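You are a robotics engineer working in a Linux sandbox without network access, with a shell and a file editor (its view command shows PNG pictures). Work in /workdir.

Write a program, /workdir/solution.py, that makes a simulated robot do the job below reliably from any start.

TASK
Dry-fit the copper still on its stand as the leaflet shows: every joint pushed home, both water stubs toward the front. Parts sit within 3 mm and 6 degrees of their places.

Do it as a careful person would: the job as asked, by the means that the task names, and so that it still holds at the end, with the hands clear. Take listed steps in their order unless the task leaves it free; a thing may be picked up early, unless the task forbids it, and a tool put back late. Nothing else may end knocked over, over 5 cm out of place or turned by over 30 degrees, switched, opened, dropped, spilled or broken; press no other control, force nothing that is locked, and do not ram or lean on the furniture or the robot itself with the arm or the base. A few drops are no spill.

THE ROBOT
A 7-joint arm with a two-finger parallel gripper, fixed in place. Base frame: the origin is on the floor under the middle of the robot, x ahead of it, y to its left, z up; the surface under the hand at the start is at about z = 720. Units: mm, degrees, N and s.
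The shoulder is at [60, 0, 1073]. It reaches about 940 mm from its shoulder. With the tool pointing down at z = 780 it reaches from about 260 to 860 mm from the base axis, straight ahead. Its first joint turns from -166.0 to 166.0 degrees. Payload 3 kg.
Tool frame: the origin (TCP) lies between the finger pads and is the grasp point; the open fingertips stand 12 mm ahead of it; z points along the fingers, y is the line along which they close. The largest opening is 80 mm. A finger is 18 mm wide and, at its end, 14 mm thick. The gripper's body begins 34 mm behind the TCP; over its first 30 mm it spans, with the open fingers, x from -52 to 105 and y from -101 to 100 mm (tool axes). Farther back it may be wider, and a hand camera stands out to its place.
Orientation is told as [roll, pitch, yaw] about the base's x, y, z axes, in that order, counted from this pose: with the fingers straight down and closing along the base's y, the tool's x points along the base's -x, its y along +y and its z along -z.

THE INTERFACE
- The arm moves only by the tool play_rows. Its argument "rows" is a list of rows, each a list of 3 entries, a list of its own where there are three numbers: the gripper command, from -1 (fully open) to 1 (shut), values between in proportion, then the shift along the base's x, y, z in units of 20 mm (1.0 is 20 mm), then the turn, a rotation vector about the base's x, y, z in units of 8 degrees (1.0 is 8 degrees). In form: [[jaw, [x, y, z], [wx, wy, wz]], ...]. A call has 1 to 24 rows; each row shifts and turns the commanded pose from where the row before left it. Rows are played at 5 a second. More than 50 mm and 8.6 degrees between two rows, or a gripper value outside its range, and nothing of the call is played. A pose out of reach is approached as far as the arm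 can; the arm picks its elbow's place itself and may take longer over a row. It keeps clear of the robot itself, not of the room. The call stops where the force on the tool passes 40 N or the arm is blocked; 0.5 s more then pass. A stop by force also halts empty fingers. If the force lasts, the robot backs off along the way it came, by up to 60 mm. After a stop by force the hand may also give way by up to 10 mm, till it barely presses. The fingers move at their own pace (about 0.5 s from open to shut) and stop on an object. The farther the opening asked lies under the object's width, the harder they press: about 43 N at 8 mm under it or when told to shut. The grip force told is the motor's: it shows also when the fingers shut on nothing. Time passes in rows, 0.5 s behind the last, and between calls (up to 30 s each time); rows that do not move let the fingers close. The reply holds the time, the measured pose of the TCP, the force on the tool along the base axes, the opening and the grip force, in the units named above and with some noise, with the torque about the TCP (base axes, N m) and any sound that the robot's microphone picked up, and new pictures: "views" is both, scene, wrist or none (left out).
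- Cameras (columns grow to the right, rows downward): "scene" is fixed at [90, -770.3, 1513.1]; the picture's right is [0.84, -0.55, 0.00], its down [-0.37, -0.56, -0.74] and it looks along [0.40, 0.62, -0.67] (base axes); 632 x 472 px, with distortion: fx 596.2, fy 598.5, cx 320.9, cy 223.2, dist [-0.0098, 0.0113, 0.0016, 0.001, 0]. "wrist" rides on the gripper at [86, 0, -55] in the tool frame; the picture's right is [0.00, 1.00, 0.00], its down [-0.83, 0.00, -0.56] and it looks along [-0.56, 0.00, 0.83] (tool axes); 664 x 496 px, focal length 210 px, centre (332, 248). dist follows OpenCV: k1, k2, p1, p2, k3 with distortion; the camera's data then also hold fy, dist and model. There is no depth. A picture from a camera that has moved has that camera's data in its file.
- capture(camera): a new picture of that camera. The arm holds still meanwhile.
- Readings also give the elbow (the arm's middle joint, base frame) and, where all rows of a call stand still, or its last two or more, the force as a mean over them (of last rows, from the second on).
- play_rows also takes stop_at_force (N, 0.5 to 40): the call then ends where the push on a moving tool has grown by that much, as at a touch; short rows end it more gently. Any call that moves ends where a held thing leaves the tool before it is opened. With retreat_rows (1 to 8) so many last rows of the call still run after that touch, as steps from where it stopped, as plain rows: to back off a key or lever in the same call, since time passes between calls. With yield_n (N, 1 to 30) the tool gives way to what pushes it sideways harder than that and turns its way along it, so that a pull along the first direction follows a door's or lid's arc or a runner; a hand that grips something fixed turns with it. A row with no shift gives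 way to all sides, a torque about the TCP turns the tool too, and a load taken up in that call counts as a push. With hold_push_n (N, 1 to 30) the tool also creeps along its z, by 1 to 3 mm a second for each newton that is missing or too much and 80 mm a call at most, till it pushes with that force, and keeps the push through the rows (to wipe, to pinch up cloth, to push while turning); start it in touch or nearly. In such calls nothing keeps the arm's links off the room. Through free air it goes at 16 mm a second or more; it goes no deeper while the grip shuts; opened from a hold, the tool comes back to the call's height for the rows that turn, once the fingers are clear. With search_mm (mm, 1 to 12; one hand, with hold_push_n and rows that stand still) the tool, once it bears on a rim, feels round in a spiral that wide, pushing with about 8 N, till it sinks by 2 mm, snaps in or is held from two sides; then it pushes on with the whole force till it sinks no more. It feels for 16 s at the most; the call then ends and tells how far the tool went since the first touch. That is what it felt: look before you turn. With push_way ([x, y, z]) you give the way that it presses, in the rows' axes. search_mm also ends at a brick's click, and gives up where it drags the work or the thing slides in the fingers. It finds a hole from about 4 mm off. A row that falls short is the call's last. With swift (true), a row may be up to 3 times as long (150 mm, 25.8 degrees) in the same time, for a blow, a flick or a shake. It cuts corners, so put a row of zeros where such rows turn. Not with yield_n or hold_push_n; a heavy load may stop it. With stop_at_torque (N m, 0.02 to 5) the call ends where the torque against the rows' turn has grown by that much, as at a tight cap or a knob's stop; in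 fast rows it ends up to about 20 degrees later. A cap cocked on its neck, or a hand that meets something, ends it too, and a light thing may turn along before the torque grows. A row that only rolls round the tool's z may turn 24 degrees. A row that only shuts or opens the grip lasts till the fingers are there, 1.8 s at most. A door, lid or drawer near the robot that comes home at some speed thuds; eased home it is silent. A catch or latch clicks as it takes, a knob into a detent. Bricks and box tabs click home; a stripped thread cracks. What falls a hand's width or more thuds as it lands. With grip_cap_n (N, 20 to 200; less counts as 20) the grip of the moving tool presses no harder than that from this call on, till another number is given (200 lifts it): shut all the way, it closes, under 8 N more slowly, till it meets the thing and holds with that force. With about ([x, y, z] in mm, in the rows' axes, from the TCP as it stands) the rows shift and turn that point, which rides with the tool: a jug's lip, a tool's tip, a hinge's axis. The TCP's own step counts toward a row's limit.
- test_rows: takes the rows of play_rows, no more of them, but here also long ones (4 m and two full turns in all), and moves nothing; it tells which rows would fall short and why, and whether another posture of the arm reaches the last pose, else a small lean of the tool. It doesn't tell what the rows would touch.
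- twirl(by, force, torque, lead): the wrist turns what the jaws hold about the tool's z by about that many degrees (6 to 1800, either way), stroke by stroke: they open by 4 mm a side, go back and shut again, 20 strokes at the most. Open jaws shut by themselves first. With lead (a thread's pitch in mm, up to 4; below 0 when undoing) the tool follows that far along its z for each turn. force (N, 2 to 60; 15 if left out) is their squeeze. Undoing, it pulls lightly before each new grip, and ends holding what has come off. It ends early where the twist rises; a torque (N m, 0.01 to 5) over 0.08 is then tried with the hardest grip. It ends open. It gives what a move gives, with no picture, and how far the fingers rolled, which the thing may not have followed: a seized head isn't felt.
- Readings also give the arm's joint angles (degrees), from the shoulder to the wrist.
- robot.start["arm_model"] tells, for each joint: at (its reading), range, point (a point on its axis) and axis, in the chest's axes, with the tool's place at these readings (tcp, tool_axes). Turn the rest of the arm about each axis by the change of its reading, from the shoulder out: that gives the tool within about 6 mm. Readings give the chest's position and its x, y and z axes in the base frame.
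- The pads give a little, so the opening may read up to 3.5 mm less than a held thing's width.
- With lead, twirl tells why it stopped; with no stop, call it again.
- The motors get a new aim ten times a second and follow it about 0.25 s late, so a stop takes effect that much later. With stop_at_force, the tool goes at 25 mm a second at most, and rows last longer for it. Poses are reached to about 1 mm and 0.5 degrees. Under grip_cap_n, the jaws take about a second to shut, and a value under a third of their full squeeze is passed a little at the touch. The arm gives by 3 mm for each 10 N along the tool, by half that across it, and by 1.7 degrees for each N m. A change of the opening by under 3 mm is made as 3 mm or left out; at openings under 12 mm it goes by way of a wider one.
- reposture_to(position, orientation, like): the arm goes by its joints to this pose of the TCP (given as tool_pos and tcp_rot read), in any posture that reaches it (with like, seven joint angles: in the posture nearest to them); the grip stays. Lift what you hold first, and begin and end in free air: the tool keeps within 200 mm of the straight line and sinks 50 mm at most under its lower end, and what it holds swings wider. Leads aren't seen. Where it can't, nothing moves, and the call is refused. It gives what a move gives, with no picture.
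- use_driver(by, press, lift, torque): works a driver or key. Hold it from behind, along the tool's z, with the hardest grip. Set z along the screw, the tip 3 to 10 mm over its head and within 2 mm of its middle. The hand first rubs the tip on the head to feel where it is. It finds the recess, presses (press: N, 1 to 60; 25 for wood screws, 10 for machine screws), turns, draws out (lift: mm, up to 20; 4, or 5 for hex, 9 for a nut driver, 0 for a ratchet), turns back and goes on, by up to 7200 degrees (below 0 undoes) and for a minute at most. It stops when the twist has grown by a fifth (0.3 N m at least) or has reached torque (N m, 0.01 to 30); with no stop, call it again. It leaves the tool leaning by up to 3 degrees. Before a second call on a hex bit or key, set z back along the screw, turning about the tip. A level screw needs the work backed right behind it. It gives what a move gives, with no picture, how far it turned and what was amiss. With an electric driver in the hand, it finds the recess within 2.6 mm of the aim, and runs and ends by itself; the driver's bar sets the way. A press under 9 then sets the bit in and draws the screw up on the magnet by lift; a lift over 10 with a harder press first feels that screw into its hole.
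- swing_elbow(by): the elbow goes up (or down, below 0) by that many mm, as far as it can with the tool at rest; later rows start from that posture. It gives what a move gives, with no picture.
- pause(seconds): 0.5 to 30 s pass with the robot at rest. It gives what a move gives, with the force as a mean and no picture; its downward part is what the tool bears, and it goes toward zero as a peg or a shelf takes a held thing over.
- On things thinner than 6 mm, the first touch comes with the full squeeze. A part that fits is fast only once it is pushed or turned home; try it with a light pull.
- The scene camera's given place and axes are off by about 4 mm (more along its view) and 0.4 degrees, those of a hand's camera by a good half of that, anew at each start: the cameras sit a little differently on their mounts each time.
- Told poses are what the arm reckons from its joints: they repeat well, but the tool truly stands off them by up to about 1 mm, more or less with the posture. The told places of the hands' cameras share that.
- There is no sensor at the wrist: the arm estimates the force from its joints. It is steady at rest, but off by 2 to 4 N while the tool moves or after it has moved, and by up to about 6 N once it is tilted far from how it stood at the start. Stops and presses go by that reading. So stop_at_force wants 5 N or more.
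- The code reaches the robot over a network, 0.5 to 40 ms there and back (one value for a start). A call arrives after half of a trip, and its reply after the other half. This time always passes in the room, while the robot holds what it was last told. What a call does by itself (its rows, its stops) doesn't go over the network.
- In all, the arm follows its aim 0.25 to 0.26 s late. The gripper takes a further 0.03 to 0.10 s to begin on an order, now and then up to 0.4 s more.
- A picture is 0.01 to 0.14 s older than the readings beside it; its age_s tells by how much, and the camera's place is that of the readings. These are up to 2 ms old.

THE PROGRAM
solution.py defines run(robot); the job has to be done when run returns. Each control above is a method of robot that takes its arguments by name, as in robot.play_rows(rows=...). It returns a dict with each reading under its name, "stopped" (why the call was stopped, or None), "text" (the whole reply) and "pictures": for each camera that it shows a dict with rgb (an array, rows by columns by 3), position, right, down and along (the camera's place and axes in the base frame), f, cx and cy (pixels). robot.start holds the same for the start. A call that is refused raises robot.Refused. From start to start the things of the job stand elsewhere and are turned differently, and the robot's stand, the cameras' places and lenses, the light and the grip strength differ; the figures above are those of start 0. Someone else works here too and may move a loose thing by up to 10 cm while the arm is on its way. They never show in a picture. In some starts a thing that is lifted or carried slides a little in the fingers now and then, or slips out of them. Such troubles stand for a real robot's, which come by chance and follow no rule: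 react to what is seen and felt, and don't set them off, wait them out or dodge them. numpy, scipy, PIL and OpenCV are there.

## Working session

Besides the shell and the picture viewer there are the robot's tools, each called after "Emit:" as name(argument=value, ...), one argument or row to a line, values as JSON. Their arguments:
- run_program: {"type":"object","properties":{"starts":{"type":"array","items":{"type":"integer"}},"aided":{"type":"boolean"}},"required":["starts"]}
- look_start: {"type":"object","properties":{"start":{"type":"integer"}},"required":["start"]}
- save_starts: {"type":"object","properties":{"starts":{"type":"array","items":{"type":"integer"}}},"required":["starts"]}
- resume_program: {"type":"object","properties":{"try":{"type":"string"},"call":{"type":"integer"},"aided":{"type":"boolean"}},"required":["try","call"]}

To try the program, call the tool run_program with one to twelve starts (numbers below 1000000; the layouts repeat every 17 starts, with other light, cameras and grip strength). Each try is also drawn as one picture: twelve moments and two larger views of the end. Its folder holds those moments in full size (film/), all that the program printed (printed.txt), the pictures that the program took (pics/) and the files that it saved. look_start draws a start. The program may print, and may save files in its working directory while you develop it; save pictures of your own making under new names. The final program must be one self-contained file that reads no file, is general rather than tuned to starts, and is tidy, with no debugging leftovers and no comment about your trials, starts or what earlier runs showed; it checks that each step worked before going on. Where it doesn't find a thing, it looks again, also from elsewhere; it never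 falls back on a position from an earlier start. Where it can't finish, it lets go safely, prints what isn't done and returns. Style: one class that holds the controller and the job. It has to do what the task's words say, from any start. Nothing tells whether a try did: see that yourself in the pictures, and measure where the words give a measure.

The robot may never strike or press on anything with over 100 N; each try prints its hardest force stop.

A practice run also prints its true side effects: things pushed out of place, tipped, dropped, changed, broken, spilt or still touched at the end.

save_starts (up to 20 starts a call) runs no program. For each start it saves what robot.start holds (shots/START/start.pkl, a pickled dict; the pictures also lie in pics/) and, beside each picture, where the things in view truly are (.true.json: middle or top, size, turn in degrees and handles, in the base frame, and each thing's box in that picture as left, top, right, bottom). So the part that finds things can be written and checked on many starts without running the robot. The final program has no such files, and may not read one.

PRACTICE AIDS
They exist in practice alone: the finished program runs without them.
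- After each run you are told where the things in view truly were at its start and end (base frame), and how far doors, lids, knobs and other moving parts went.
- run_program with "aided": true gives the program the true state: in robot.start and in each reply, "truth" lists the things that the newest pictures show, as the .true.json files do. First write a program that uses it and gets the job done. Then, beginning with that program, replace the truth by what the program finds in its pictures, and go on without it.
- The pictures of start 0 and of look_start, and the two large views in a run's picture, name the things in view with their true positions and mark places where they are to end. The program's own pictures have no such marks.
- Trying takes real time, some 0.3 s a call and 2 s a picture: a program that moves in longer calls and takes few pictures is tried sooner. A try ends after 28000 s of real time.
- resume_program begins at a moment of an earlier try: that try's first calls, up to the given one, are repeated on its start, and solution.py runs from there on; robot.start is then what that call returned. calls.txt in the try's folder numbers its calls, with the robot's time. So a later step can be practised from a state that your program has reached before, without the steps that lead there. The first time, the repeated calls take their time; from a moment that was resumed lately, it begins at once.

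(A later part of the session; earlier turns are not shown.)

```bash
cd /workdir; wc -l dev/src/*.py
```

```text
   301 dev/src/00_head.py
   357 dev/src/10_arm.py
   236 dev/src/20_see.py
    76 dev/src/30_kit.py
   214 dev/src/35_parts.py
   189 dev/src/40_plan.py
   392 dev/src/50_handle.py
   302 dev/src/60_job.py
  2067 total
```

```bash
cd /workdir; cat dev/src/00_head.py dev/src/20_see.py
```

```text
"""Dry-fits the copper table still on its stand, in the order of the leaflet.

The wrist camera is calibrated on the stand, and every part is found and measured by fitting its
outline to the pictures. Grasps and paths are planned against a model of the arm and the table.
Lengths are in mm, angles in degrees; a pose is a 4 x 4 matrix in the robot's base frame.
"""
from collections import Counter
from functools import cache
from itertools import product
from types import SimpleNamespace as Record
from warnings import catch_warnings, simplefilter

import cv2
import numpy as np
from numpy.linalg import inv, norm
from scipy.spatial import cKDTree
from scipy.spatial.transform import Rotation

X, Y, Z = np.eye(3)


def shift(vector):
    """The pose that only shifts."""
    pose = np.eye(4)
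    pose[:3, 3] = vector
    return pose


def turn(axis, degrees=1.0, about=(0, 0, 0)):
    """The pose that turns by axis * degrees about a point."""
    pose = np.eye(4)
    pose[:3, :3] = Rotation.from_rotvec(np.asarray(axis, float) * degrees, degrees=True).as_matrix()
    pose[:3, 3] = about - pose[:3, :3] @ about
    return pose


def apply(pose, points):
    return np.asarray(points, float) @ pose[:3, :3].T + pose[:3, 3]


def difference(a, b):
    """The shift and the rotation vector that lead from pose a to pose b."""
    return b[:3, 3] - a[:3, 3], Rotation.from_matrix(b[:3, :3] @ a[:3, :3].T).as_rotvec(degrees=True)


def moved(pose, step, spin):
    """The pose shifted by step and turned about its own origin by the rotation vector spin."""
    return shift(step) @ turn(spin, about=pose[:3, 3]) @ pose


def between(a, b, share):
    step, spin = difference(a, b)
    return moved(a, step * share, spin * share)


def angle(a, b):
    return np.degrees(np.arctan2(norm(np.cross(a, b)), np.dot(a, b)))


def aligning(a, b, about):
    """The least turn about a point that takes direction a to direction b."""
    axis = np.cross(a, b)
    return turn(axis / (norm(axis) + 1e-12), angle(a, b), about)


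def bearing(vector):
    return np.degrees(np.arctan2(vector[1], vector[0]))


def wrap(degrees):
    return (degrees + 180) % 360 - 180


def spun_like(pose, model):
    """The pose turned about its own z axis as far as the model is."""
    return pose @ turn(Z, bearing((inv(pose) @ model)[:3, 0]))


def lathe(profile, bores=(0, 0), smooth=(), frame=np.eye(4)):
    """A turned shell: its (radius, height) corners, its end bores and the corners that show no edge."""
    return Record(profile=np.array(profile, float), bores=bores, smooth=smooth, frame=frame)


def tube(radius, length, bore):
    return lathe([(radius, 0), (radius, length)], (bore, bore))


def skin(lathes, grow=0.0, spacing=5):
    """Points spread over turned shells, `grow` mm outside their surface."""
    points = []
    for shell in lathes:
        profile = shell.profile + (grow, 0)
        profile[[0, -1], 1] += -grow, grow
        for a, b in zip(profile, profile[1:]):
            for radius, height in np.linspace(a, b, int(norm(b - a) / spacing) + 2):
                around = np.linspace(0, 2 * np.pi, 4 * int(1.6 * radius / spacing + 2), endpoint=False)
                ring = np.c_[radius * np.cos(around), radius * np.sin(around), 0 * around + height]
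                points.append(apply(shell.frame, ring))
    return np.vstack(points)


def shape(*lathes, boxes=()):
    """A body made of turned shells and boxes."""
    return Record(lathes=lathes, boxes=np.array(boxes, float).reshape(-1, 2, 3), points=skin(lathes))


# The parts, each with its origin in the middle of its foot.
ALONG_X = turn(Y, 90)
BRANCH = shift((0, 0, 29)) @ ALONG_X
SHAPES = {
    "boiler": shape(lathe([(59.8, 0), (59.8, 85.4)], (0, 58.65))),
    "cone": shape(lathe([(61.2, 0), (61.2, 9.3), (57, 9.3), (30.2, 45.9), (26.2, 46), (26.2, 58.5)],
                        (60, 24.75), smooth=(4,))),
    "collar": shape(tube(28.6, 26.6, 27.35)),
    "cap": shape(lathe([(26, 0), (26, 11), (30, 11.1), (30, 12.3), (22.5, 12.3), (22.5, 27.3)],
                       (24.8, 21.3), smooth=(1, 2, 4))),
    "column": shape(tube(20.5, 80.3, 19.2)),
    "reducer": shape(lathe([(22.15, 0), (22.15, 31.4), (10.7, 49), (9.05, 50.7), (9.05, 68)],
                           (20.8, 7.75), smooth=(2,))),
    "stub": shape(tube(7.9, 46, 6.9)),
    "pipe": shape(tube(7.85, 273.9, 6.9)),
    "jacket": shape(tube(11, 120, 10.15)),
    "tee": shape(lathe([(12.35, 0), (12.35, 40), (8.95, 44), (8.95, 57.7)], (11.15, 7.95), smooth=(1, 2)),
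                 lathe([(8.95, 11), (8.95, 26.7)], (0, 7.9), smooth=(0,), frame=BRANCH)),
    "swan neck": shape(
        lathe([(9, -66), (9, -50), (7.8, -49.9), (7.8, 49.9), (9, 50), (9, 66)], smooth=(0, 2, 3, 5),
              frame=shift((0, 0, 27.1)) @ ALONG_X),
        *[lathe([(9.1, 0), (9.1, 16)], (7.9, 0), smooth=(1,), frame=shift((x, 0, 0))) for x in (-75, 75)],
        *[lathe([(8, -8), (8, 8)], smooth=(0, 1), frame=shift((73 * side, 0, 24.5)) @ turn(Y, -45 * side))
          for side in (-1, 1)]),
}

RIVETS = np.array([(60.8, 0, height) for height in (15, 33, 51, 69)])
PIPE_TOP = shape(lathe([(7.85, 220), (7.85, 273.9)], (0, 6.9), smooth=(0,)))

KIT = ("boiler", "cone", "collar", "cap", "column", "reducer", "stub", "pipe", "tee", "stub", "jacket", "tee", "stub",
       "swan neck")
SEARCH_ORDER = ("boiler", "cone", "swan neck", "cap", "reducer", "collar", "column", "pipe", "jacket", "stub", "tee")
FOUND, SURE = 1.15, 1.55  # scores of a part in the overview
CLOSE_BLURS = (5, 3, 1.6, 0.9, 0.6)  # pixels, from the first round of a fit to the last
GONE, SEEN, CLEAR = 0.25, 0.36, 0.55  # shares of an outline that the pictures confirm

# How each part can rest, and the steps in which it is tried turned about the vertical.
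UPRIGHT, LYING, UPSIDE_DOWN = np.eye(4), turn(X, 90), turn(X, 180)
RESTS = {
    "boiler": [(UPRIGHT, [0]), (turn(X, 9), range(0, 360, 45)), (LYING, range(0, 360, 20))],
    "cone": [(UPRIGHT, [0]), (turn(X, 9), range(0, 360, 45)), (turn(X, 125.4), range(0, 360, 20))],
    "collar": [(UPRIGHT, [0]), (LYING, range(0, 180, 15))],
    "cap": [(UPRIGHT, [0]), (UPSIDE_DOWN, [0]), (turn(X, 70), range(0, 360, 20)), (turn(X, 116.6), range(0, 360, 20))],
    "column": [(UPRIGHT, [0]), (LYING, range(0, 180, 10))],
    "reducer": [(UPRIGHT, [0]), (LYING, range(0, 360, 15)), (turn(X, 109.7), range(0, 360, 15))],
    "stub": [(UPRIGHT, [0]), (LYING, range(0, 180, 15))],
    "pipe": [(UPRIGHT, [0]), (LYING, range(0, 180, 3))],
    "jacket": [(UPRIGHT, [0]), (LYING, range(0, 180, 6))],
    "tee": [(UPRIGHT, range(0, 360, 20)), (UPSIDE_DOWN, range(0, 360, 20))] + [
        (LYING @ turn(Z, roll), range(0, 360, 15)) for roll in (-10, 35, 70, 110, 145, 190)],
    "swan neck": [(UPRIGHT, range(0, 180, 5)), (turn(Y, 4.6), range(0, 360, 5)), (turn(X, 100), range(0, 360, 5))],
}
ON_ITS_SIDE = {"boiler": [], "cone": [turn(X, 125.4)], "cap": [turn(X, 70), turn(X, 116.6)],
               "tee": [LYING @ turn(Z, -8), LYING @ turn(Z, 188)], "swan neck": [turn(X, 100)]}
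KEYED = ("tee", "swan neck")
REVERSIBLE = ("collar", "column", "stub", "pipe", "jacket")

# Where each part can be gripped, the best place first: the place on the part and the width there.
HOLDS = {
    "boiler": [(shift((0, 59.2, 73)), 1.2)],
    "cone": [(shift(60 * Z), 52.4)],
    "collar": [(shift(19 * Z), 57.2)],
    "cap": [(shift(26 * Z), 45)],
    "column": [(shift(66 * Z), 41), (shift(55 * Z), 41)],
    "reducer": [(shift(64 * Z), 18.1), (shift(22 * Z), 44.3)],
    "stub": [(shift(height * Z), 15.8) for height in (38, 31, 23, 25, 21)],
    "pipe": [(shift(height * Z), 15.7) for height in (260, 130, 160)],
    "jacket": [(shift(height * Z), 22) for height in (95, 75, 110, 60)],
    "tee": [(shift(height * Z), 24.6 if height < 40 else 17.9) for height in (33, 9, 5, 56, 53)],
    "swan neck": [(shift((x, 0, 27.1)), 15.6) for x in (0, -25, 25)],
}
MAKESHIFT_HOLDS = {  # good enough to move a part out of a tight spot
    "cone": [(shift((0, 60.6, -3)), 1.2)],
    "collar": [(shift((0, 28, 19)), 1.2), (shift(13.3 * Z) @ LYING, 26.6)],
    "cap": [(shift(11.7 * Z), 60)],
    "column": [(shift(40 * Z), 41), (shift(76 * Z), 41)],
    "pipe": [(shift(height * Z), 15.7) for height in (195, 230)],
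    "swan neck": [(shift((57, 0, 27.1)), 18), (shift((75, 0, 6)) @ turn(Z, 90), 18.2)],
}


def template(body, count=120):
    """Points just inside a body and points in the air round it."""
    inside, outside = skin(body.lathes, -2, 3), skin(body.lathes, 7, 4)
    outside = outside[cKDTree(body.points).query(outside)[0] > 6]
    return [np.random.default_rng(0).permutation(points)[:count] for points in (inside, outside)]


TEMPLATES = {kind: template(body) for kind, body in SHAPES.items()}
SHOULDERS = {"tee": (lathe([(12.35, 42), (8.95, 47)]),)}  # slopes that would squeeze a part out of the fingers
PART_CLOUDS = {kind: cKDTree(skin(body.lathes + SHOULDERS.get(kind, ()), spacing=3)) for kind, body in SHAPES.items()}
TILTS = (0, 15, 30, 45, 52, 58, 65, 72, 80, 90, 100, 108, 112, 122, 128, 135, 150, 165, 180)
ROLLS = {"swan neck": (0, -25, 25, -90, 90, -100, 100)}
SHORTS = {"swan neck": (0, 4, 8, 10)}  # how far the TCP may stay back from the place of a hold
HOVER, SHOVE, LIFTS = 50, 90, {"pipe": 70, "jacket": 55}

# The kit's frame lies on the board under the middle of the stand; x runs from the boiler to the
# condenser and y to the back.
BOILER_AT, SOCKET_AT = np.array([-55.0, 0, 0]), np.array([95.0, 0, 0])
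BOARD, PLATE = ((-420, -185, -12), (420, 115, 0)), ((-140, -75, 0), (140, 75, 10))
TABLE_LEVEL, WALL_AT, FRONT_ROW = -12, 430, 140
SOCKET = shape(lathe([(14, 10), (14, 80.4)], (0, 9.05), frame=shift(SOCKET_AT)))
STAND = shape(*SOCKET.lathes, boxes=[PLATE, BOARD])
PINS = shape(*[lathe([(5, 10), (5, 14), (2, 21.5)], smooth=(0, 1),
                     frame=shift(BOILER_AT) @ turn(Z, way) @ shift(65.4 * X)) for way in (30, 150, 270)])
PEGS = shape(*[lathe([(radius, 0), (radius, height), (0.1, height + 0.1)], frame=shift((x, y, 0)))
               for x, y, radius, height in ((215, 70, 19, 14), (-215, -120, 20, 12), (290, -10, 10, 16),
                                            (370, -5, 6.5, 12), (210, -10, 7, 14), (295, 75, 6.5, 50),
                                            (370, 75, 9.5, 30), (-75, -140, 7, 8), (75, -140, 7, 8))])
CRADLES, CRADLE_LEVEL = np.array([(240, -100, 0), (310, -100, 0)], float), 8
CHOCKS = np.array([at + (x, side * y, z) for at in CRADLES for x, side, y, z in
                   product((-11.5, -8.5, 8.5, 11.5), (-1, 1), (11, 14, 17), (2, 5, 8, 11, 14))])
FITTINGS = np.vstack([SOCKET.points, PINS.points, PEGS.points, CHOCKS])
SPACE_CORNER, SPACE_CELLS, CELL = np.array([-612, -300, TABLE_LEVEL]), (408, 240, 50), 3

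# The leaflet's steps: the part, the earlier steps whose parts it goes onto (none: the stand), its place
# on the first of them, and how far before its seat it has to get past a rim.
TO_FRONT = turn(Z, -90)
BOILER, RISER, PIPE, LOWER_TEE, LOWER_STUB, JACKET, UPPER_TEE, UPPER_STUB, SWAN_NECK = 0, *range(6, 14)
THREADED, WATER_STUBS = (LOWER_TEE, JACKET, UPPER_TEE), (LOWER_STUB, UPPER_STUB)
FACING = {BOILER: 3.5, LOWER_TEE: 12, UPPER_TEE: 12, LOWER_STUB: 3.5, UPPER_STUB: 3.5}  # degrees off the front
STEPS = [Record(name=name, kind=kind, bases=bases, place=place, gates=gates) for name, kind, bases, place, gates in (
    ("boiler", "boiler", (), shift(BOILER_AT + 10 * Z) @ TO_FRONT, (12,)),
    ("vapour cone", "cone", (0,), shift(77 * Z), (8.4,)),
    ("collar", "collar", (1,), shift(46 * Z), (12.5,)),
    ("cap", "cap", (2,), shift(15.2 * Z), (11.4,)),
    ("column tube", "column", (3,), shift(12 * Z), (15.3,)),
    ("reducer", "reducer", (4,), shift(52.7 * Z), (27.6,)),
    ("riser stub", "stub", (5,), shift(55.7 * Z), (12.3,)),
    ("condenser pipe", "pipe", (), shift(SOCKET_AT + 40.3 * Z), (40.1,)),
    ("lower tee", "tee", (PIPE,), shift(97.8 * Z) @ TO_FRONT @ UPSIDE_DOWN, (233.8,)),
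    ("lower water stub", "stub", (LOWER_TEE,), BRANCH @ shift(15 * Z), (11.7,)),
    ("water jacket", "jacket", (PIPE, LOWER_TEE), shift(78.8 * Z), (195.1, 19)),
    ("upper tee", "tee", (PIPE, JACKET), shift(179.8 * Z) @ TO_FRONT, (94.1, 19)),
    ("upper water stub", "stub", (UPPER_TEE,), BRANCH @ shift(15 * Z), (11.7,)),
    ("swan neck", "swan neck", (RISER, PIPE), shift((75, 0, 33)), (13,)))]
SURVEY, CHECK, ATTEMPTS = -1, len(STEPS), 14
SWAN_ENDS = np.array([-75 * X, 75 * X])
HOPS = sorted(((i + j / 2, j * 0.866) for i, j in product(range(-4, 5), repeat=2) if abs(i + j) < 5), key=norm)

# The arm: modified Denavit-Hartenberg rows (a, d, alpha, sign and offset of the reading).
LINKS = ((0, 0, 0, 1, 0), (0, 0, -90, 1, 0), (0, 316, 90, 1, 0), (82.5, 0, 90, -1, 0),
         (-82.5, 384, -90, 1, 0), (0, 0, 90, -1, 180), (88, 0, 90, 1, 0))
FLANGE = shift((0, 0, 207)) @ turn(Z, 180)
JOINT_RANGE = np.array([(-145, 145), (-85, 85), (-145, 145), (38, 166), (-145, 145), (-20, 140), (-191, 101)], float)
EASY_POSTURE = np.array([0, 0, 0, 115, 0, 65, -45.0])
FOLDED = 213  # the elbow's reading less the shoulder's, with the hand drawn in to the robot's foot
ARM_BALLS = np.array([  # link, centre and radius
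    (2, 0, 0, -150, 62), (2, 0, 0, -80, 62), (2, 82, 60, 0, 60), (3, 0, 0, 0, 60), (3, 0, 0, 60, 60),
    (3, -82, 70, 0, 62), (4, 0, 0, -250, 62), (4, 0, 20, -200, 60), (4, 0, 70, -150, 42), (4, 0, 85, -100, 38),
    (4, 0, 90, -50, 40), (4, 0, 80, 0, 54), (4, 0, 35, 0, 56), (5, 0, 0, 8, 56), (5, 45, 5, 0, 52),
    (5, 88, 38, 0, 48), (5, 88, 5, 0, 48), (5, 88, -25, 0, 48)], float)
FOOT_AND_MAST = skin([  # from the shoulder
    lathe([(105, -340), (100, -200), (75, -150), (75, -40)]),
    lathe([(25, -340), (25, 440), (60, 460), (60, 530)], frame=shift((-215, 165, 0)))], spacing=14)
HAND_BOXES = np.array([
    ((-21, -102, -104), (21, 102, -35)), ((-53, -19, -88), (-20, 19, -46)), ((-32, -32, -112), (32, 32, -70)),
    ((-30, -92, -150), (30, 104, -104)), ((-44, -22, -165), (44, 22, -110)), ((-36, -36, -165), (36, 36, -110)),
    ((20, -9, -104), (55, 9, -78)), ((55, -9, -92), (80, 9, -66)), ((74, -14, -87), (108, 14, -52))], float)
FINGER_BOXES = np.array([
    ((-9, 0, -9), (9, 14, 12)), ((-10, 6, -20), (10, 22, -9)), ((-11, 9, -36), (11, 27, -20))], float)
BOX_CORNERS = np.array(list(product((False, True), repeat=3)))
FINGERS_DOWN = turn(Y, 180)
CAMERA_MOUNT = shift((85.5, 0, -55)) @ turn(Y, -34.23) @ turn(Z, 90)
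SIGHT_LINE = turn(Y, -57)
SLIDING, SWINGING = (6, 0.2, 6, 0.05, 0.05, 0.05), (6, 0.3, 6, 0.5, 4, 0.5)  # how a part may move between the pads


class Setback(Exception):
    """A step did not work out."""


class StillBuilder:
    """The controller and the job."""

    def __init__(self, robot):
        self.robot = robot
        self.reading = robot.start
        self.aim = self.tool
        self.opening = 80.0
        model = robot.start["arm_model"]
        self.shoulder = np.add(robot.start["chest position"], model["point"][0])
        self.mount = CAMERA_MOUNT
        self.kit = None
        self.false_lead = np.zeros(3)
        self.parts = []
        self.fitted = {}
        self.done = set()
        self.tries = Counter()
        self.tried = []
        self.held = None
        self.upset = False
        self.tones = {}
        self.lens = self.view(robot.start["pictures"]["wrist"], robot.start)
        self.clutter = np.zeros((0, 3))

    # ---------------------------------------------------------------- pictures and outlines

    def view(self, picture, reading):
        """A wrist picture with the tool's pose, as brightness and two colour differences."""
        left, _, right = np.linalg.svd(np.c_[picture["right"], picture["down"], picture["along"]])
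        tool = shift(reading["tool_pos"])
        tool[:3, :3] = left @ right @ CAMERA_MOUNT[:3, :3].T
        rgb = picture["rgb"].astype(np.float32)
        rgb *= 110 / max(rgb[:300].mean(), 30)
        image = cv2.GaussianBlur(rgb @ np.float32([[.33, 1.1, .3], [.45, -1.1, .3], [.22, 0, -.6]]), (0, 0), 0.5)
        grain = np.median(norm(image[:300, 1:] - image[:300, :-1], axis=2))
        return Record(tool=tool, rgb=rgb, image=image, faint=2.5 + 0.8 * grain, opening=reading["width"],
                      focus=picture["f"], centre=np.array([picture["cx"], picture["cy"]]) - 0.5,
                      held=self.carried())

    def carried(self):
        """What the hand holds, as a list of bodies with their poses in the tool's frame."""
        return [(SHAPES[self.held.kind], self.held.in_hand)] if self.held else []

    def snap(self):
        return self.view(self.robot.capture(camera="wrist")["pictures"]["wrist"], self.reading)

    def project(self, view, points):
        """Pixels, depths and whether the points are inside the picture."""
        local = apply(inv(view.tool @ self.mount), points)
        depth = np.maximum(local[..., 2:], 1)
        pixels = local[..., :2] / depth * view.focus + view.centre
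        inside = (local[..., 2] > 15) & ((pixels > 4) & (pixels < 2 * view.centre - 4)).all(-1)
        return pixels, depth, inside

    @staticmethod
    def behind_boxes(points, eye, boxes, grow):
        rays = (eye - points)[:, None]
        rays = np.where(abs(rays) < 1e-9, 1e-9, rays)
        a, b = (boxes[:, 0] - grow - points[:, None]) / rays, (boxes[:, 1] + grow - points[:, None]) / rays
        enter, leave = np.minimum(a, b).max(2), np.maximum(a, b).min(2)
        return ((enter < leave) & (leave > 0.003) & (enter < 1)).any(1)

    def behind_hand(self, view, points):
        to_tool = inv(view.tool)
        boxes = np.concatenate([HAND_BOXES[:1], self.finger_boxes(view.opening)])
        points, eye = apply(to_tool, points), self.mount[:3, 3]
        hidden = [self.behind(body, pose, points, eye) for body, pose in view.held]
        return np.any([self.behind_boxes(points, eye, boxes, 0.8), *hidden], 0)

    def behind(self, body, pose, points, eye):
        """Which points a body hides from the eye."""
        hidden = self.behind_boxes(apply(inv(pose), points), apply(inv(pose), eye), body.boxes, -0.2)
        for shell in body.lathes:
            to_shell = inv(pose @ shell.frame)
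            start = apply(to_shell, points)
            ray = apply(to_shell, eye) - start
            length = norm(ray, axis=1, keepdims=True)
            ray /= length
            radius, height = shell.profile[:, 0] - 0.4, shell.profile[:, 1].copy()
            height[[0, -1]] += 0.15, -0.15
            rise = np.maximum(np.diff(height), 1e-3)
            slope = np.diff(radius) / rise
            here, change = radius[:-1] + slope * (start[:, 2:] - height[:-1]), slope * ray[:, 2:]
            a = (ray[:, :2] ** 2).sum(1, keepdims=True) - change ** 2 + 1e-12
            b = (ray[:, :2] * start[:, :2]).sum(1, keepdims=True) - here * change
            root = b * b - a * ((start[:, :2] ** 2).sum(1, keepdims=True) - here ** 2)
            for side in (1, -1):
                far = (side * np.sqrt(np.maximum(root, 0)) - b) / a
                share = (start[:, 2:] + far * ray[:, 2:] - height[:-1]) / rise
                hidden |= ((root > 0) & (far > 0.3) & (far < length) & (share >= 0) & (share <= 1)).any(1)
        return hidden

    def outline(self, body, pose, eye, spacing):
        """Points on a body's visible edges, with tangents, outward directions and polarity.

        The polarity is 1 at a bore's edge (darker inside), -1 at the rim round it and 0 elsewhere.
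        """
        pieces = []

        def add(frame, points, tangents, outward, polarity):
            tangents, outward = (np.broadcast_to(v, points.shape) @ frame[:3, :3].T for v in (tangents, outward))
            pieces.append((apply(frame, points), tangents, outward, np.full(len(points), polarity)))

        def add_line(frame, a, b, outward):
            count = int(np.clip(norm(b - a) / spacing, 1, 40))
            add(frame, a + (np.arange(count)[:, None] + 0.5) / count * (b - a), b - a, outward, 0)

        for shell in body.lathes:
            frame, profile = pose @ shell.frame, shell.profile
            seen_from = apply(inv(frame), eye)
            rings = {i: (*corner, 0) for i, corner in enumerate(profile) if i not in shell.smooth}
            for end, bore, side in ((0, shell.bores[0], -1), (len(profile) - 1, shell.bores[1], 1)):
                if bore and side * (seen_from[2] - profile[end, 1]) > 0:
                    rings[end], rings[-1 - end] = (*profile[end], -1), (bore, profile[end, 1], 1)
            for radius, height, polarity in rings.values():
                around = np.linspace(0, 2 * np.pi, int(np.clip(2 * np.pi * radius / spacing, 10, 90)), endpoint=False)
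                outward = np.c_[np.cos(around), np.sin(around), 0 * around]
                add(frame, outward * radius + height * Z, np.cross(Z, outward), outward, polarity)
            for (r0, z0), (r1, z1) in zip(profile, profile[1:]):
                if z1 - z0 > 3:
                    cosine = (r0 + (r1 - r0) / (z1 - z0) * (seen_from[2] - z0)) / (norm(seen_from[:2]) + 1e-9)
                    for side in (1, -1) if abs(cosine) < 1 else ():
                        around = np.arctan2(seen_from[1], seen_from[0]) + side * np.arccos(cosine)
                        outward = np.array([np.cos(around), np.sin(around), 0])
                        add_line(frame, outward * r0 + z0 * Z, outward * r1 + z1 * Z, outward)
        for (x0, y0, _), (x1, y1, top) in body.boxes:
            corners = np.array([(x0, y0, top), (x1, y0, top), (x1, y1, top), (x0, y1, top)])
            for a, b in zip(corners, np.roll(corners, 1, 0)):
                add_line(pose, a, b, np.cross(Z, b - a))
        points, *rest = (np.concatenate(column) for column in zip(*pieces))
        seen = ~self.behind(body, pose, points, eye)
        return [column[seen] for column in (points, *rest)]

    def edges(self, body, pose, view, reach, others):
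        """Looks across the outline, `reach` pixels either way, for edges in the picture."""
        camera = view.tool @ self.mount
        eye = camera[:3, 3]
        spacing = max(1.5, 3 * norm(eye - apply(pose, body.points.mean(0))) / view.focus)
        points, tangents, outward, polarity = self.outline(body, pose, eye, spacing)
        pixels, depth, seen = self.project(view, points)
        seen &= ~self.behind_hand(view, points)
        for other, other_pose in others:
            if seen.any():
                seen[seen] = ~self.behind(other, other_pose, points[seen], eye)
        if seen.sum() < 5:
            return None
        share = seen.mean()
        points, tangents, outward, polarity, pixels, depth = (
            column[seen] for column in (points, tangents, outward, polarity, pixels, depth))
        slope = (view.focus * camera[:3, :2].T - (pixels - view.centre)[..., None] * camera[:3, 2]) / depth[..., None]
        along = (slope @ tangents[..., None])[..., 0]
        along /= norm(along, axis=1, keepdims=True) + 1e-9
        across = along[:, ::-1] * (1, -1)
        across *= np.where(np.einsum("ni,nij,nj->n", across, slope, outward) < 0, -1, 1)[:, None]
        offsets = np.arange(-reach - 1, reach + 1.1, 0.5)
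        profile = 0
        for side in (-1, 0, 1):
            where = np.float32((pixels + side * along)[:, None] + offsets[:, None] * across[:, None])
            profile += cv2.remap(view.image, where, None, cv2.INTER_CUBIC, borderMode=cv2.BORDER_REPLICATE) / 3
        change = profile[:, 2:] - profile[:, :-2]
        strength = norm(change, axis=2)
        before, here, after = strength[:, :-2], strength[:, 1:-1], strength[:, 2:]
        peak = (here > before) & (here >= after)
        weight = peak * (here ** 2 / (here ** 2 + view.faint ** 2)) ** 2
        weight *= np.where(polarity[:, None] * change[:, 1:-1, 0] < 0, 0.1, 1)
        place = offsets[2:-2] + peak * 0.25 * (before - after) / np.minimum(before - 2 * here + after, -1e-6)
        return Record(points=points, pixels=pixels, polarity=polarity, place=place, weight=weight, view=view,
                      share=share, gain=np.einsum("ni,nij->nj", across, slope))

    @staticmethod
    def match(found, expected, blur):
        """For each outline point the edge near its expected offset, and how sure that is."""
        near = found.weight * np.exp(-0.5 * ((found.place - expected[:, None]) / blur) ** 2)
        total = near.sum(1)
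        return (near * found.place).sum(1) / (total + 1e-9), total / (total + 0.15) * found.weight.max(1)

    def fit(self, body, pose, views, spread, frame=None, blurs=(3, 1.6, 0.9, 0.6), others=(), prior=None,
            calibrate=False):
        """Fits a body's pose to the pictures; returns it with the share of the outline that is seen.

        `spread` tells how far the pose may stray from `prior` along and about the axes of `frame`.
        With `calibrate` the camera's place on the hand is fitted too.
        """
        frame = shift(pose[:3, 3]) if frame is None else frame
        prior = pose if prior is None else prior
        stiffness = np.r_[spread, (4, 4, 4, 0.5, 0.5, 0.5)][:12 if calibrate else 6] ** -2.0
        for blur in blurs:
            seen = [self.edges(body, pose, view, int(2 * blur + 2), others) for view in views]
            seen = [found for found in seen if found]
            if not seen:
                return pose, 0.0
            stray = np.concatenate(difference(np.eye(4), inv(frame) @ pose @ inv(prior) @ frame))
            if calibrate:
                stray = np.r_[stray, np.concatenate(difference(np.eye(4), inv(CAMERA_MOUNT) @ self.mount))]
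            for found in seen:
                movers = [(frame, 1)] + [(found.view.tool @ self.mount, -1)] * calibrate
                found.rows = np.hstack([sign * effect @ mover[:3, :3] for mover, sign in movers for effect in (
                    found.gain, np.radians(np.cross(found.points - mover[:3, 3], found.gain)))])
            step = np.zeros(len(stiffness))
            for _ in range(5):
                matrix, vector = np.diag(stiffness), -stiffness * stray
                for found in seen:
                    offset, weight = self.match(found, found.rows @ step, blur)
                    weighted = found.rows.T * weight / max(blur, 1) ** 2
                    matrix, vector = matrix + weighted @ found.rows, vector + weighted @ offset
                step = np.linalg.solve(matrix, vector)
            pose = frame @ shift(step[:3]) @ turn(step[3:6]) @ inv(frame) @ pose
            if calibrate:
                self.mount = self.mount @ shift(step[6:9]) @ turn(step[9:])
        hits = [(found.weight * np.exp(-(found.place - (found.rows @ step)[:, None]) ** 2)).max(1) for found in seen]
        return pose, np.concatenate(hits).mean()

    def viewpoints(self, point, distance, azimuth, slant, off_axis=(25, 10, 40)):
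        """Tool poses from which the camera sees a point, those nearest the wish first.

        The camera looks along `azimuth` and `slant` degrees off the vertical; the point lies
        `off_axis` degrees from the fingers' direction.
        """
        options = []
        for swing, lean, (rank, off), farther in product(range(-180, 180, 20), (0, -15, 15, 30), enumerate(off_axis),
                                                        (1, 1.3, 1.7)):
            cost = abs(swing) / 30 + abs(lean) / 15 + rank * 0.7 + 5 * (farther - 1)
            options.append((cost, azimuth + swing, slant + lean, off, distance * farther))
        for _, way, lean, off, far in sorted(options):
            eye = apply(shift(point) @ turn(Z, way) @ turn(Y, -lean), far * Z)
            yield shift(eye) @ turn(Z, way) @ turn(Y, off - lean) @ FINGERS_DOWN @ shift(-self.mount[:3, 3])

    def look_from(self, poses, margin=25):
        """Goes to the first of these poses that is free and in easy reach, and takes a picture."""
        cloud, poses = self.obstacles(), list(poses)
        hand = np.concatenate([HAND_BOXES, self.finger_boxes(self.opening)])
        for limit, pose in [*product([2.2], poses[:80]), *product([np.inf], poses)]:
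            if self.in_reach(pose) and self.gap(pose, hand, cloud) >= margin:
                for joints in self.postures(pose):
                    if self.awkwardness(joints) < limit and self.all_gap(joints, cloud) >= margin:
                        self.travel(joints)
                        self.play([], rest=1)
                        return self.snap()
        raise Setback("no place to look from")

    def look_across(self, points):
        """Pictures of some points from both sides of the hand's place, to which it comes back."""
        home, cloud, views = self.aim, self.obstacles(), []
        lens = vars(self.lens) | dict(opening=self.reading["width"], held=self.carried())

        def handicap(pose):
            view = Record(**lens | dict(tool=pose))
            offset = (inv(home) @ pose)[:3, 3]
            seen = self.project(view, points)[2] & ~self.behind_hand(view, points)
            return abs(abs(offset[1]) - 40) / 50 + norm(offset[::2]) / 120 - 2 * seen.mean()

        for side in (1, -1):
            options = [shift(up * Z) @ home @ shift((0, side * across, -back))
                       for across, back, up in product((0, 20, 40, 60), (0, 30, 60, 90), (0, 35))]
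            pose = next((pose for pose in sorted(options, key=handicap) if self.is_free([home, pose], 12, cloud)), home)
            self.glide(home, pose, rest=2)
            views.append(self.snap())
        self.glide(home)
        return views
```

```bash
cd /workdir; cat dev/src/30_kit.py dev/src/35_parts.py
```

```text
    # ---------------------------------------------------------------- finding the kit

    @staticmethod
    def top_view(picture, level, grid):
        """A picture laid out on the level plane, and where it is valid."""
        local = (np.dstack([*grid, 0 * grid[0] + level]) - picture["position"]) @ np.c_[
            picture["right"], picture["down"], picture["along"]]
        flat = local[..., :2] / np.maximum(local[..., 2:], 1)
        square = np.minimum((flat ** 2).sum(2, keepdims=True), 4)
        k1, k2 = picture.get("dist", (0, 0))[:2]
        pixels = flat * (1 + k1 * square + k2 * square ** 2) * (picture["f"], picture.get("fy", picture["f"]))
        pixels += picture["cx"], picture["cy"]
        rows, columns = picture["rgb"].shape[:2]
        valid = (square[..., 0] < 4) & (local[..., 2] > 50) & ((pixels > 0) & (pixels < (columns, rows))).all(2)
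        if "dist" not in picture:
            valid &= pixels[..., 1] < picture["cy"] + 55
        image = cv2.remap(cv2.blur(picture["rgb"], (3, 3)), np.float32(pixels), None, cv2.INTER_LINEAR)
        return np.float32(image) + 5, np.float32(valid)

    def spot_kit(self, pictures, level=732, cell=8):
        """The rough pose of the green board with its dark stand, within reach and facing the robot, and its score."""
        grid = np.meshgrid(np.arange(-900, 1300, cell), np.arange(-1200, 1200, cell))
        layers = np.zeros((3, *grid[0].shape), np.float32)
        for picture in pictures:
            image, valid = self.top_view(picture, level, grid)
            redness = np.log(image[..., 0] / image[..., 1])
            light = np.log(image.sum(2) / max(picture["rgb"].sum(2).mean(), 1))
            layers += np.stack([np.clip(redness, -0.2, 0.3), np.clip(light, -1, 0.2), 0 * light + 1]) * valid
        offsets = np.dstack(np.meshgrid(*[np.arange(-64, 65) * cell] * 2))

        def mean_in(layer, local, box, inner, outer):
            distance = np.maximum(box[0][:2] - local, local - box[1][:2]).max(2)
            kernel = np.float32((distance > inner) & (distance < outer))
            total, count = (cv2.filter2D(layers[i], -1, kernel / kernel.sum(), borderType=cv2.BORDER_CONSTANT)
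                            for i in (layer, 2))
            return total / (count + 0.1)

        rays = np.array(grid) - self.shoulder[:2, None, None]
        possible = (abs(norm(rays, axis=0) - 530) < 280) & (norm(np.dstack(grid) - self.false_lead[:2], axis=2) > 60)
        best = (-np.inf, None)
        for yaw in range(-180, 180, 4):
            local = offsets @ turn(Z, yaw)[:2, :2]
            green = mean_in(0, local, BOARD, 0, 35) - mean_in(0, local, BOARD, -45, 0)
            dark = mean_in(1, local, PLATE, 0, 30) - mean_in(1, local, PLATE, -45, 0)
            score = green + 0.5 * np.clip(dark, -1, 0.8 * np.maximum(green, 0) + 0.15)
            score[~possible | (abs(wrap(yaw + 90 - bearing(rays))) > 75)] = -np.inf
            at = np.unravel_index(score.argmax(), score.shape)
            best = max(best, (score[at], shift((grid[0][at], grid[1][at], level)) @ turn(Z, yaw)), key=lambda b: b[0])
        return best[1], best[0]

    def find_kit(self, look_round):
        """Finds the board; looks round from high up where the first pictures do not show it well."""
        pictures = list(self.robot.start["pictures"].values())
        for way in (None, 0, 60, -60, 120, -120)[look_round:]:
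            if way is not None:
                self.look_from([turn(Z, way) @ shift((430, 0, 1200)) @ FINGERS_DOWN], margin=0)
                pictures += [self.robot.capture(camera=name)["pictures"][name] for name in ("wrist", "scene")]
            kit, score = self.spot_kit(pictures)
            if score > 0.15:
                self.kit = kit
                return
        raise Setback("the kit board was not found")

    def overview(self, swing=0):
        """Pictures of the table from above the tallest part, along its front and back along its rear."""
        spots = [(x, -90, 0) for x in (-450, -225, 0, 225, 450)] + [(x, 140, 0) for x in (400, 135, -135, -400)]
        side = -1 if apply(inv(self.kit), self.tool[:3, 3])[0] > 0 else 1
        return [self.look_from(self.viewpoints(spot, 410, bearing(self.kit[:3, 1]) + swing, 12, (14, 25)))
                for spot in apply(self.kit, np.multiply(spots, (side, 1, 1)))]

    def calibrate(self, views):
        """Fits the kit's pose and the camera's place on the hand together."""
        self.kit, quality = self.fit(STAND, self.kit, views, (30, 30, 10, 0.02, 0.02, 5), blurs=(8, *CLOSE_BLURS),
                                     calibrate=True)
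        return quality

    # ---------------------------------------------------------------- finding the parts

    @staticmethod
    def support(spots):
        """The height of what carries a part at these places of the kit."""
        level = np.full(spots.shape[:-1], float(TABLE_LEVEL))
        for low, high in STAND.boxes[::-1]:
            level[((spots[..., :2] > low[:2]) & (spots[..., :2] < high[:2])).all(-1)] = high[2]
        return level

    def colour_maps(self, views):
        """For each view, how much its pixels look like copper, yellow cloth and paper, and which are usable."""
        layers = []
        for view in views:
            logs = np.log(cv2.GaussianBlur(view.rgb, (0, 0), 0.8) + 6)
            camera = view.tool @ self.mount
            pixels = np.dstack(np.meshgrid(*map(np.arange, logs.shape[1::-1])))
            rays = np.dstack([(pixels - view.centre) / view.focus, np.ones(logs.shape[:2])])
            free = ~self.behind_hand(view, apply(camera, 300 * rays[::4, ::4]).reshape(-1, 3))
            free = cv2.resize(np.uint8(free.reshape(rays[::4, ::4].shape[:2])), logs.shape[1::-1])
            local = inv(self.kit) @ camera
            rays = rays @ local[:3, :3].T
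            spots = local[:3, 3] - rays * local[2, 3] / np.minimum(rays[..., 2:], -0.05)
            ground = self.support(spots)
            near = (abs(spots[..., 0]) < 560) & (abs(spots[..., 1] + 35) < 200) & (free > 0)
            layers.append((logs[..., :2] - logs[..., 1:], ground, near, cv2.erode(free, np.ones((9, 9)))))
        for level in (TABLE_LEVEL, 0, PLATE[1][2]):
            if level not in self.tones:
                samples = [hue[near & (ground == level)] for hue, ground, near, _ in layers]
                self.tones[level] = np.median(np.vstack(samples), 0)
        maps = []
        for hue, ground, _, free in layers:
            usual = sum((ground == level) * tone[0] for level, tone in self.tones.items())
            wood = self.tones[TABLE_LEVEL]
            cloth = np.clip((hue[..., 1] - hue[..., 0] - wood[1] + wood[0] - 0.3) / 0.15, 0, 1)
            copper = np.clip((hue[..., 0] - cv2.dilate(usual, np.ones((5, 5))) - 0.03) / 0.1, 0, 1) * (1 - cloth)
            paper = np.clip((wood[0] - hue[..., 0] - 0.08) / 0.08, 0, 1) * (ground == TABLE_LEVEL)
            evidence = np.log(np.dstack([copper, cloth, paper]) + 0.15)
            maps.append(np.float32(np.dstack([evidence, np.ones(free.shape)]) * free[..., None]))
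        return maps

    def carve(self, views):
        """How surely each cell of the space over the table is copper, cloth or paper in all the views."""
        volume = np.zeros((*SPACE_CELLS[::-1], 4), np.float32)
        for view, colours in zip(views, self.colour_maps(views)):
            lens = np.array([(view.focus, 0, view.centre[0]), (0, view.focus, view.centre[1]), (0, 0, 1)])
            to_pixel = lens @ (inv(view.tool @ self.mount) @ self.kit @ shift(SPACE_CORNER))[:3] * (CELL, CELL, CELL, 1)
            for level, sheet in enumerate(volume):
                plane = np.c_[to_pixel[:, :2], to_pixel[:, 2:] @ (level, 1)]
                sheet += cv2.warpPerspective(colours, plane, SPACE_CELLS[:2],
                                             flags=cv2.INTER_LINEAR | cv2.WARP_INVERSE_MAP)
        seen = volume[..., 3:]
        return ((np.exp(volume[..., :3] / np.maximum(seen, 1)) - 0.15) * (seen > 1.9)).transpose(3, 2, 1, 0)

    @staticmethod
    def likeness(copper, kind, pose, places):
        """How well a part fills the carved copper, and leaves the space round it empty, at these cells."""
        score = 0
        for points, weight in zip(TEMPLATES[kind], (1, -1)):
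            points = apply(pose, points)
            points = points[(points[:, 2] > points[:, 2].min() + (weight < 0) * 8) & (points[:, 2] < 125)]
            offsets = np.int32(np.rint(points / CELL) @ copper.strides / copper.itemsize)
            at = np.ravel_multi_index(places.T, copper.shape)[:, None] + offsets
            score = score + weight * copper.take(at, mode="clip").mean(1)
        return score

    def candidates(self, copper, kind, count):
        """The likeliest poses of a kind of part."""
        solid = np.float32(copper[..., 2:].max(2) > 0.45)
        spots = np.argwhere(cv2.morphologyEx(cv2.dilate(solid, np.ones((2, 2))), cv2.MORPH_CLOSE, np.ones((13, 13))))
        local = np.c_[spots * CELL + SPACE_CORNER[:2], np.zeros(len(spots))]
        level = self.support(local)
        found = []
        for pose in [turn(Z, yaw) @ rest for rest, yaws in RESTS[kind] for yaw in yaws]:
            turned, lean = apply(pose, SHAPES[kind].points), angle(pose[:3, 2], Z)
            pose = shift(-np.r_[turned.mean(0)[:2], turned[:, 2].min()]) @ pose
            local[:, 2] = TABLE_LEVEL if 1 < lean < 45 else level
            if kind == "stub" and lean > 45:
                local[norm(local[:, None, :2] - CRADLES[:, :2], axis=2).min(1) < 15, 2] = CRADLE_LEVEL
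            layers = np.int32(np.rint((local[:, 2] - SPACE_CORNER[2]) / CELL))
            scores = self.likeness(copper, kind, pose, np.c_[spots, layers])
            for _ in range(4):
                best = scores.argmax()
                found.append((scores[best], local[best].copy(), pose))
                scores[norm(local[:, :2] - local[best, :2], axis=1) < 20] = -1
        chosen = []
        for score, place, pose in sorted(found, key=lambda entry: -entry[0]):
            rivals = [other for _, spot, other in chosen if norm(spot[:2] - place[:2]) < 20]
            distinct = all(norm(difference(pose, other)[1]) > 35 for other in rivals)
            if distinct and len(rivals) < (4 if kind == "tee" else 2):
                chosen.append((score, place, pose))
            if len(chosen) == count:
                break
        return [(score, self.kit @ shift(place) @ pose) for score, place, pose in chosen]

    def scenery(self, without=None):
        """The bodies that may hide a part, with their poses."""
        return [(SOCKET, self.kit)] + [(SHAPES[part.kind], part.pose) for part in self.parts
                                       if part is not without and part is not self.held]

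    def fit_resting(self, kind, pose, views, others, blurs=(2.2, 1.4, 0.9, 0.6)):
        """Fits a part that rests on the board, on the table or on both."""
        body = SHAPES[kind]
        middle = apply(pose, body.points.mean(0))
        others = [(other, at) for other, at in others if norm(apply(at, other.points.mean(0)) - middle) < 190]
        frame = shift(middle) @ turn(Z, bearing(pose[:3, 0 if kind == "swan neck" else 2]))
        spin = 25 if kind in KEYED else 0.001
        if kind == "swan neck":
            spread = (8, 8, 4, 0.2 if pose[2, 2] > 0.7 else 4, 8, spin)
        elif abs(pose[2, 2]) < 0.7:
            spread = (8, 8, 0.7, spin, 0.2, 25)
        else:
            spread = (8, 8, 4, 8, 8, spin) if kind in ("boiler", "cone") else (8, 8, 0.7, 0.2, 0.2, spin)
        pose, quality = self.fit(body, pose, views, spread, frame, blurs, others)
        return self.steadied(kind, pose), quality

    def steadied(self, kind, pose):
        """A resting pose without the slight lean or sinking that a flat support or a cradle rules out."""
        local = apply(inv(self.kit) @ pose, SHAPES[kind].points)
        level = self.support(local)
        if kind == "swan neck" and not np.ptp(level):
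            pose = shift(max(0, level[0] - local[:, 2].min()) * Z) @ pose
        middle = apply(pose, SHAPES[kind].points.mean(0))
        cradled = kind == "stub" and norm(apply(self.kit, CRADLES) - middle, axis=1).min() < 20
        for axis, limit in ((Z, 2.5), (self.kit[:3, 1], 15 * cradled), (-self.kit[:3, 1], 15 * cradled)):
            if angle(pose[:3, 2], axis) < limit:
                return aligning(pose[:3, 2], axis, middle) @ pose
        return pose

    def fit_leaning(self, kind, pose, views, others, to_beat):
        """Fits a part that may have come to lean on something, if that is clearly better than a given fit."""
        body, fits = SHAPES[kind], [to_beat]
        middle = apply(pose, body.points.mean(0))
        others = [(other, at) for other, at in others if norm(apply(at, other.points.mean(0)) - middle) < 190]
        lean = np.degrees(np.arctan2(12, norm(apply(pose, body.points) - middle, axis=1).max()))
        for axis in (0 * X, X, -X, Y, -Y):
            start = turn(axis, lean, middle) @ pose
            start = shift((apply(pose, body.points)[:, 2].min() - apply(start, body.points)[:, 2].min()) * Z) @ start
            fitted, quality = self.fit(body, start, views, (8, 8, 8, 20, 20, 20), shift(middle),
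                                       (4, 2.2, 1.4, 0.9, 0.6), others)
            local = apply(inv(self.kit) @ fitted, body.points)
            if -3 < (local[:, 2] - self.support(local)).min() < 17 and quality > to_beat[1] + 0.1:
                fits.append((self.steadied(kind, fitted), quality))
        return max(fits, key=lambda fit: fit[1])

    def best_turned(self, kind, pose, views, others, fit, within=45):
        """The best fit from a pose; a tee or a lying swan neck is also tried rolled about its tube."""
        def evidence(result):
            seen = [self.edges(SHAPES[kind], result[0], view, 1, others) for view in views]
            return (result[1] - GONE) * sum(len(found.points) for found in seen if found)

        first = fit(pose)
        if kind == "tee":
            rolls = [turn(Z, degrees) for degrees in range(-within, within + 1, 15) if degrees]
        elif kind == "swan neck" and pose[2, 2] < 0.7:
            rolls = [turn(X, degrees, about=27.1 * Z) for degrees in (-36, -24, -12, 12, 24, 36)]
        else:
            return first
        best = max((fit(pose @ roll) for roll in rolls), key=evidence)
        return best if evidence(best) > 1.06 * max(evidence(first), 0) else first

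    def best_guess(self, copper, kind, views, fallen):
        """The likeliest pose of a part of this kind, with its score."""
        guesses, others = [], self.scenery()
        for likeness, pose in self.candidates(copper, kind, 40):
            guesses.append((likeness, *self.fit_resting(kind, pose, views, others)))
            guesses.sort(key=lambda guess: -guess[0] - 2 * guess[2])
            if len(guesses) >= 6 and guesses[0][0] + 2 * guesses[0][2] > SURE + 0.2 * (len(guesses) < 14):
                break
        parts = []
        for likeness, pose, quality in guesses[:3 if fallen else 1]:
            if kind in KEYED:
                pose, quality = self.best_turned(
                    kind, pose, views, others, lambda start: self.fit_resting(kind, start, views, others), 180)
            if fallen and quality < CLEAR:
                pose, quality = self.fit_leaning(kind, pose, views, others, (pose, quality))
            parts.append(Record(kind=kind, pose=pose, score=likeness + 2 * quality, placed=False, doubted=False,
                                renewed=False, misses=0))
        return max(parts, key=lambda part: part.score)

    def find_parts(self, views, kinds, fallen=False):
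        """Looks for these parts among the copper that the known ones do not account for; returns its guesses."""
        copper, cloth, paper = map(np.ascontiguousarray, self.carve(views))
        self.note_clutter(cloth, paper)

        def strike_out(part):
            cells = (apply(inv(self.kit) @ part.pose, SHAPES[part.kind].points) - SPACE_CORNER) / CELL
            patch = np.zeros(copper.shape[:2], np.uint8)
            cv2.fillConvexPoly(patch, cv2.convexHull(np.int32(cells[:, 1::-1].round())), 1)
            copper[cv2.dilate(patch, np.ones((5, 5))) > 0] = 0

        for part in self.parts:
            strike_out(part)
        copper[paper[..., 0] > 0.5] = 0
        guesses = []
        for kind in sorted(kinds, key=SEARCH_ORDER.index):
            if (copper[..., 2:] > 0.45).any():
                guesses.append(self.best_guess(copper, kind, views, fallen))
                if guesses[-1].score > FOUND:
                    self.parts.append(guesses[-1])
                    strike_out(guesses[-1])
        return guesses

    def note_clutter(self, cloth, paper):
        """Keeps the cloth, and the leaflet that leans back from its foot, as obstacles."""
        foot = cv2.morphologyEx(np.uint8(paper[..., 0] > 0.5), cv2.MORPH_OPEN, np.ones((5, 5)))
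        foot[:, :int((BOARD[1][1] - SPACE_CORNER[1]) / CELL)] = 0
        foot[:, -25:] = 0
        edge = np.array([(x, row.argmax(), 0) for x, row in enumerate(foot) if row.any()][::3]).reshape(-1, 1, 3) * CELL
        sheet = edge + np.arange(0, 330, 10)[:, None] * (0, 0.5, 0.866)
        folds = np.argwhere(cloth[::2, ::2, :16:2] > 0.7) * 2 * CELL
        found = apply(self.kit, np.vstack([sheet.reshape(-1, 3), folds]) + SPACE_CORNER)
        self.clutter = np.vstack([self.clutter, found[cKDTree(self.clutter).query(found)[0] > 6]])
```

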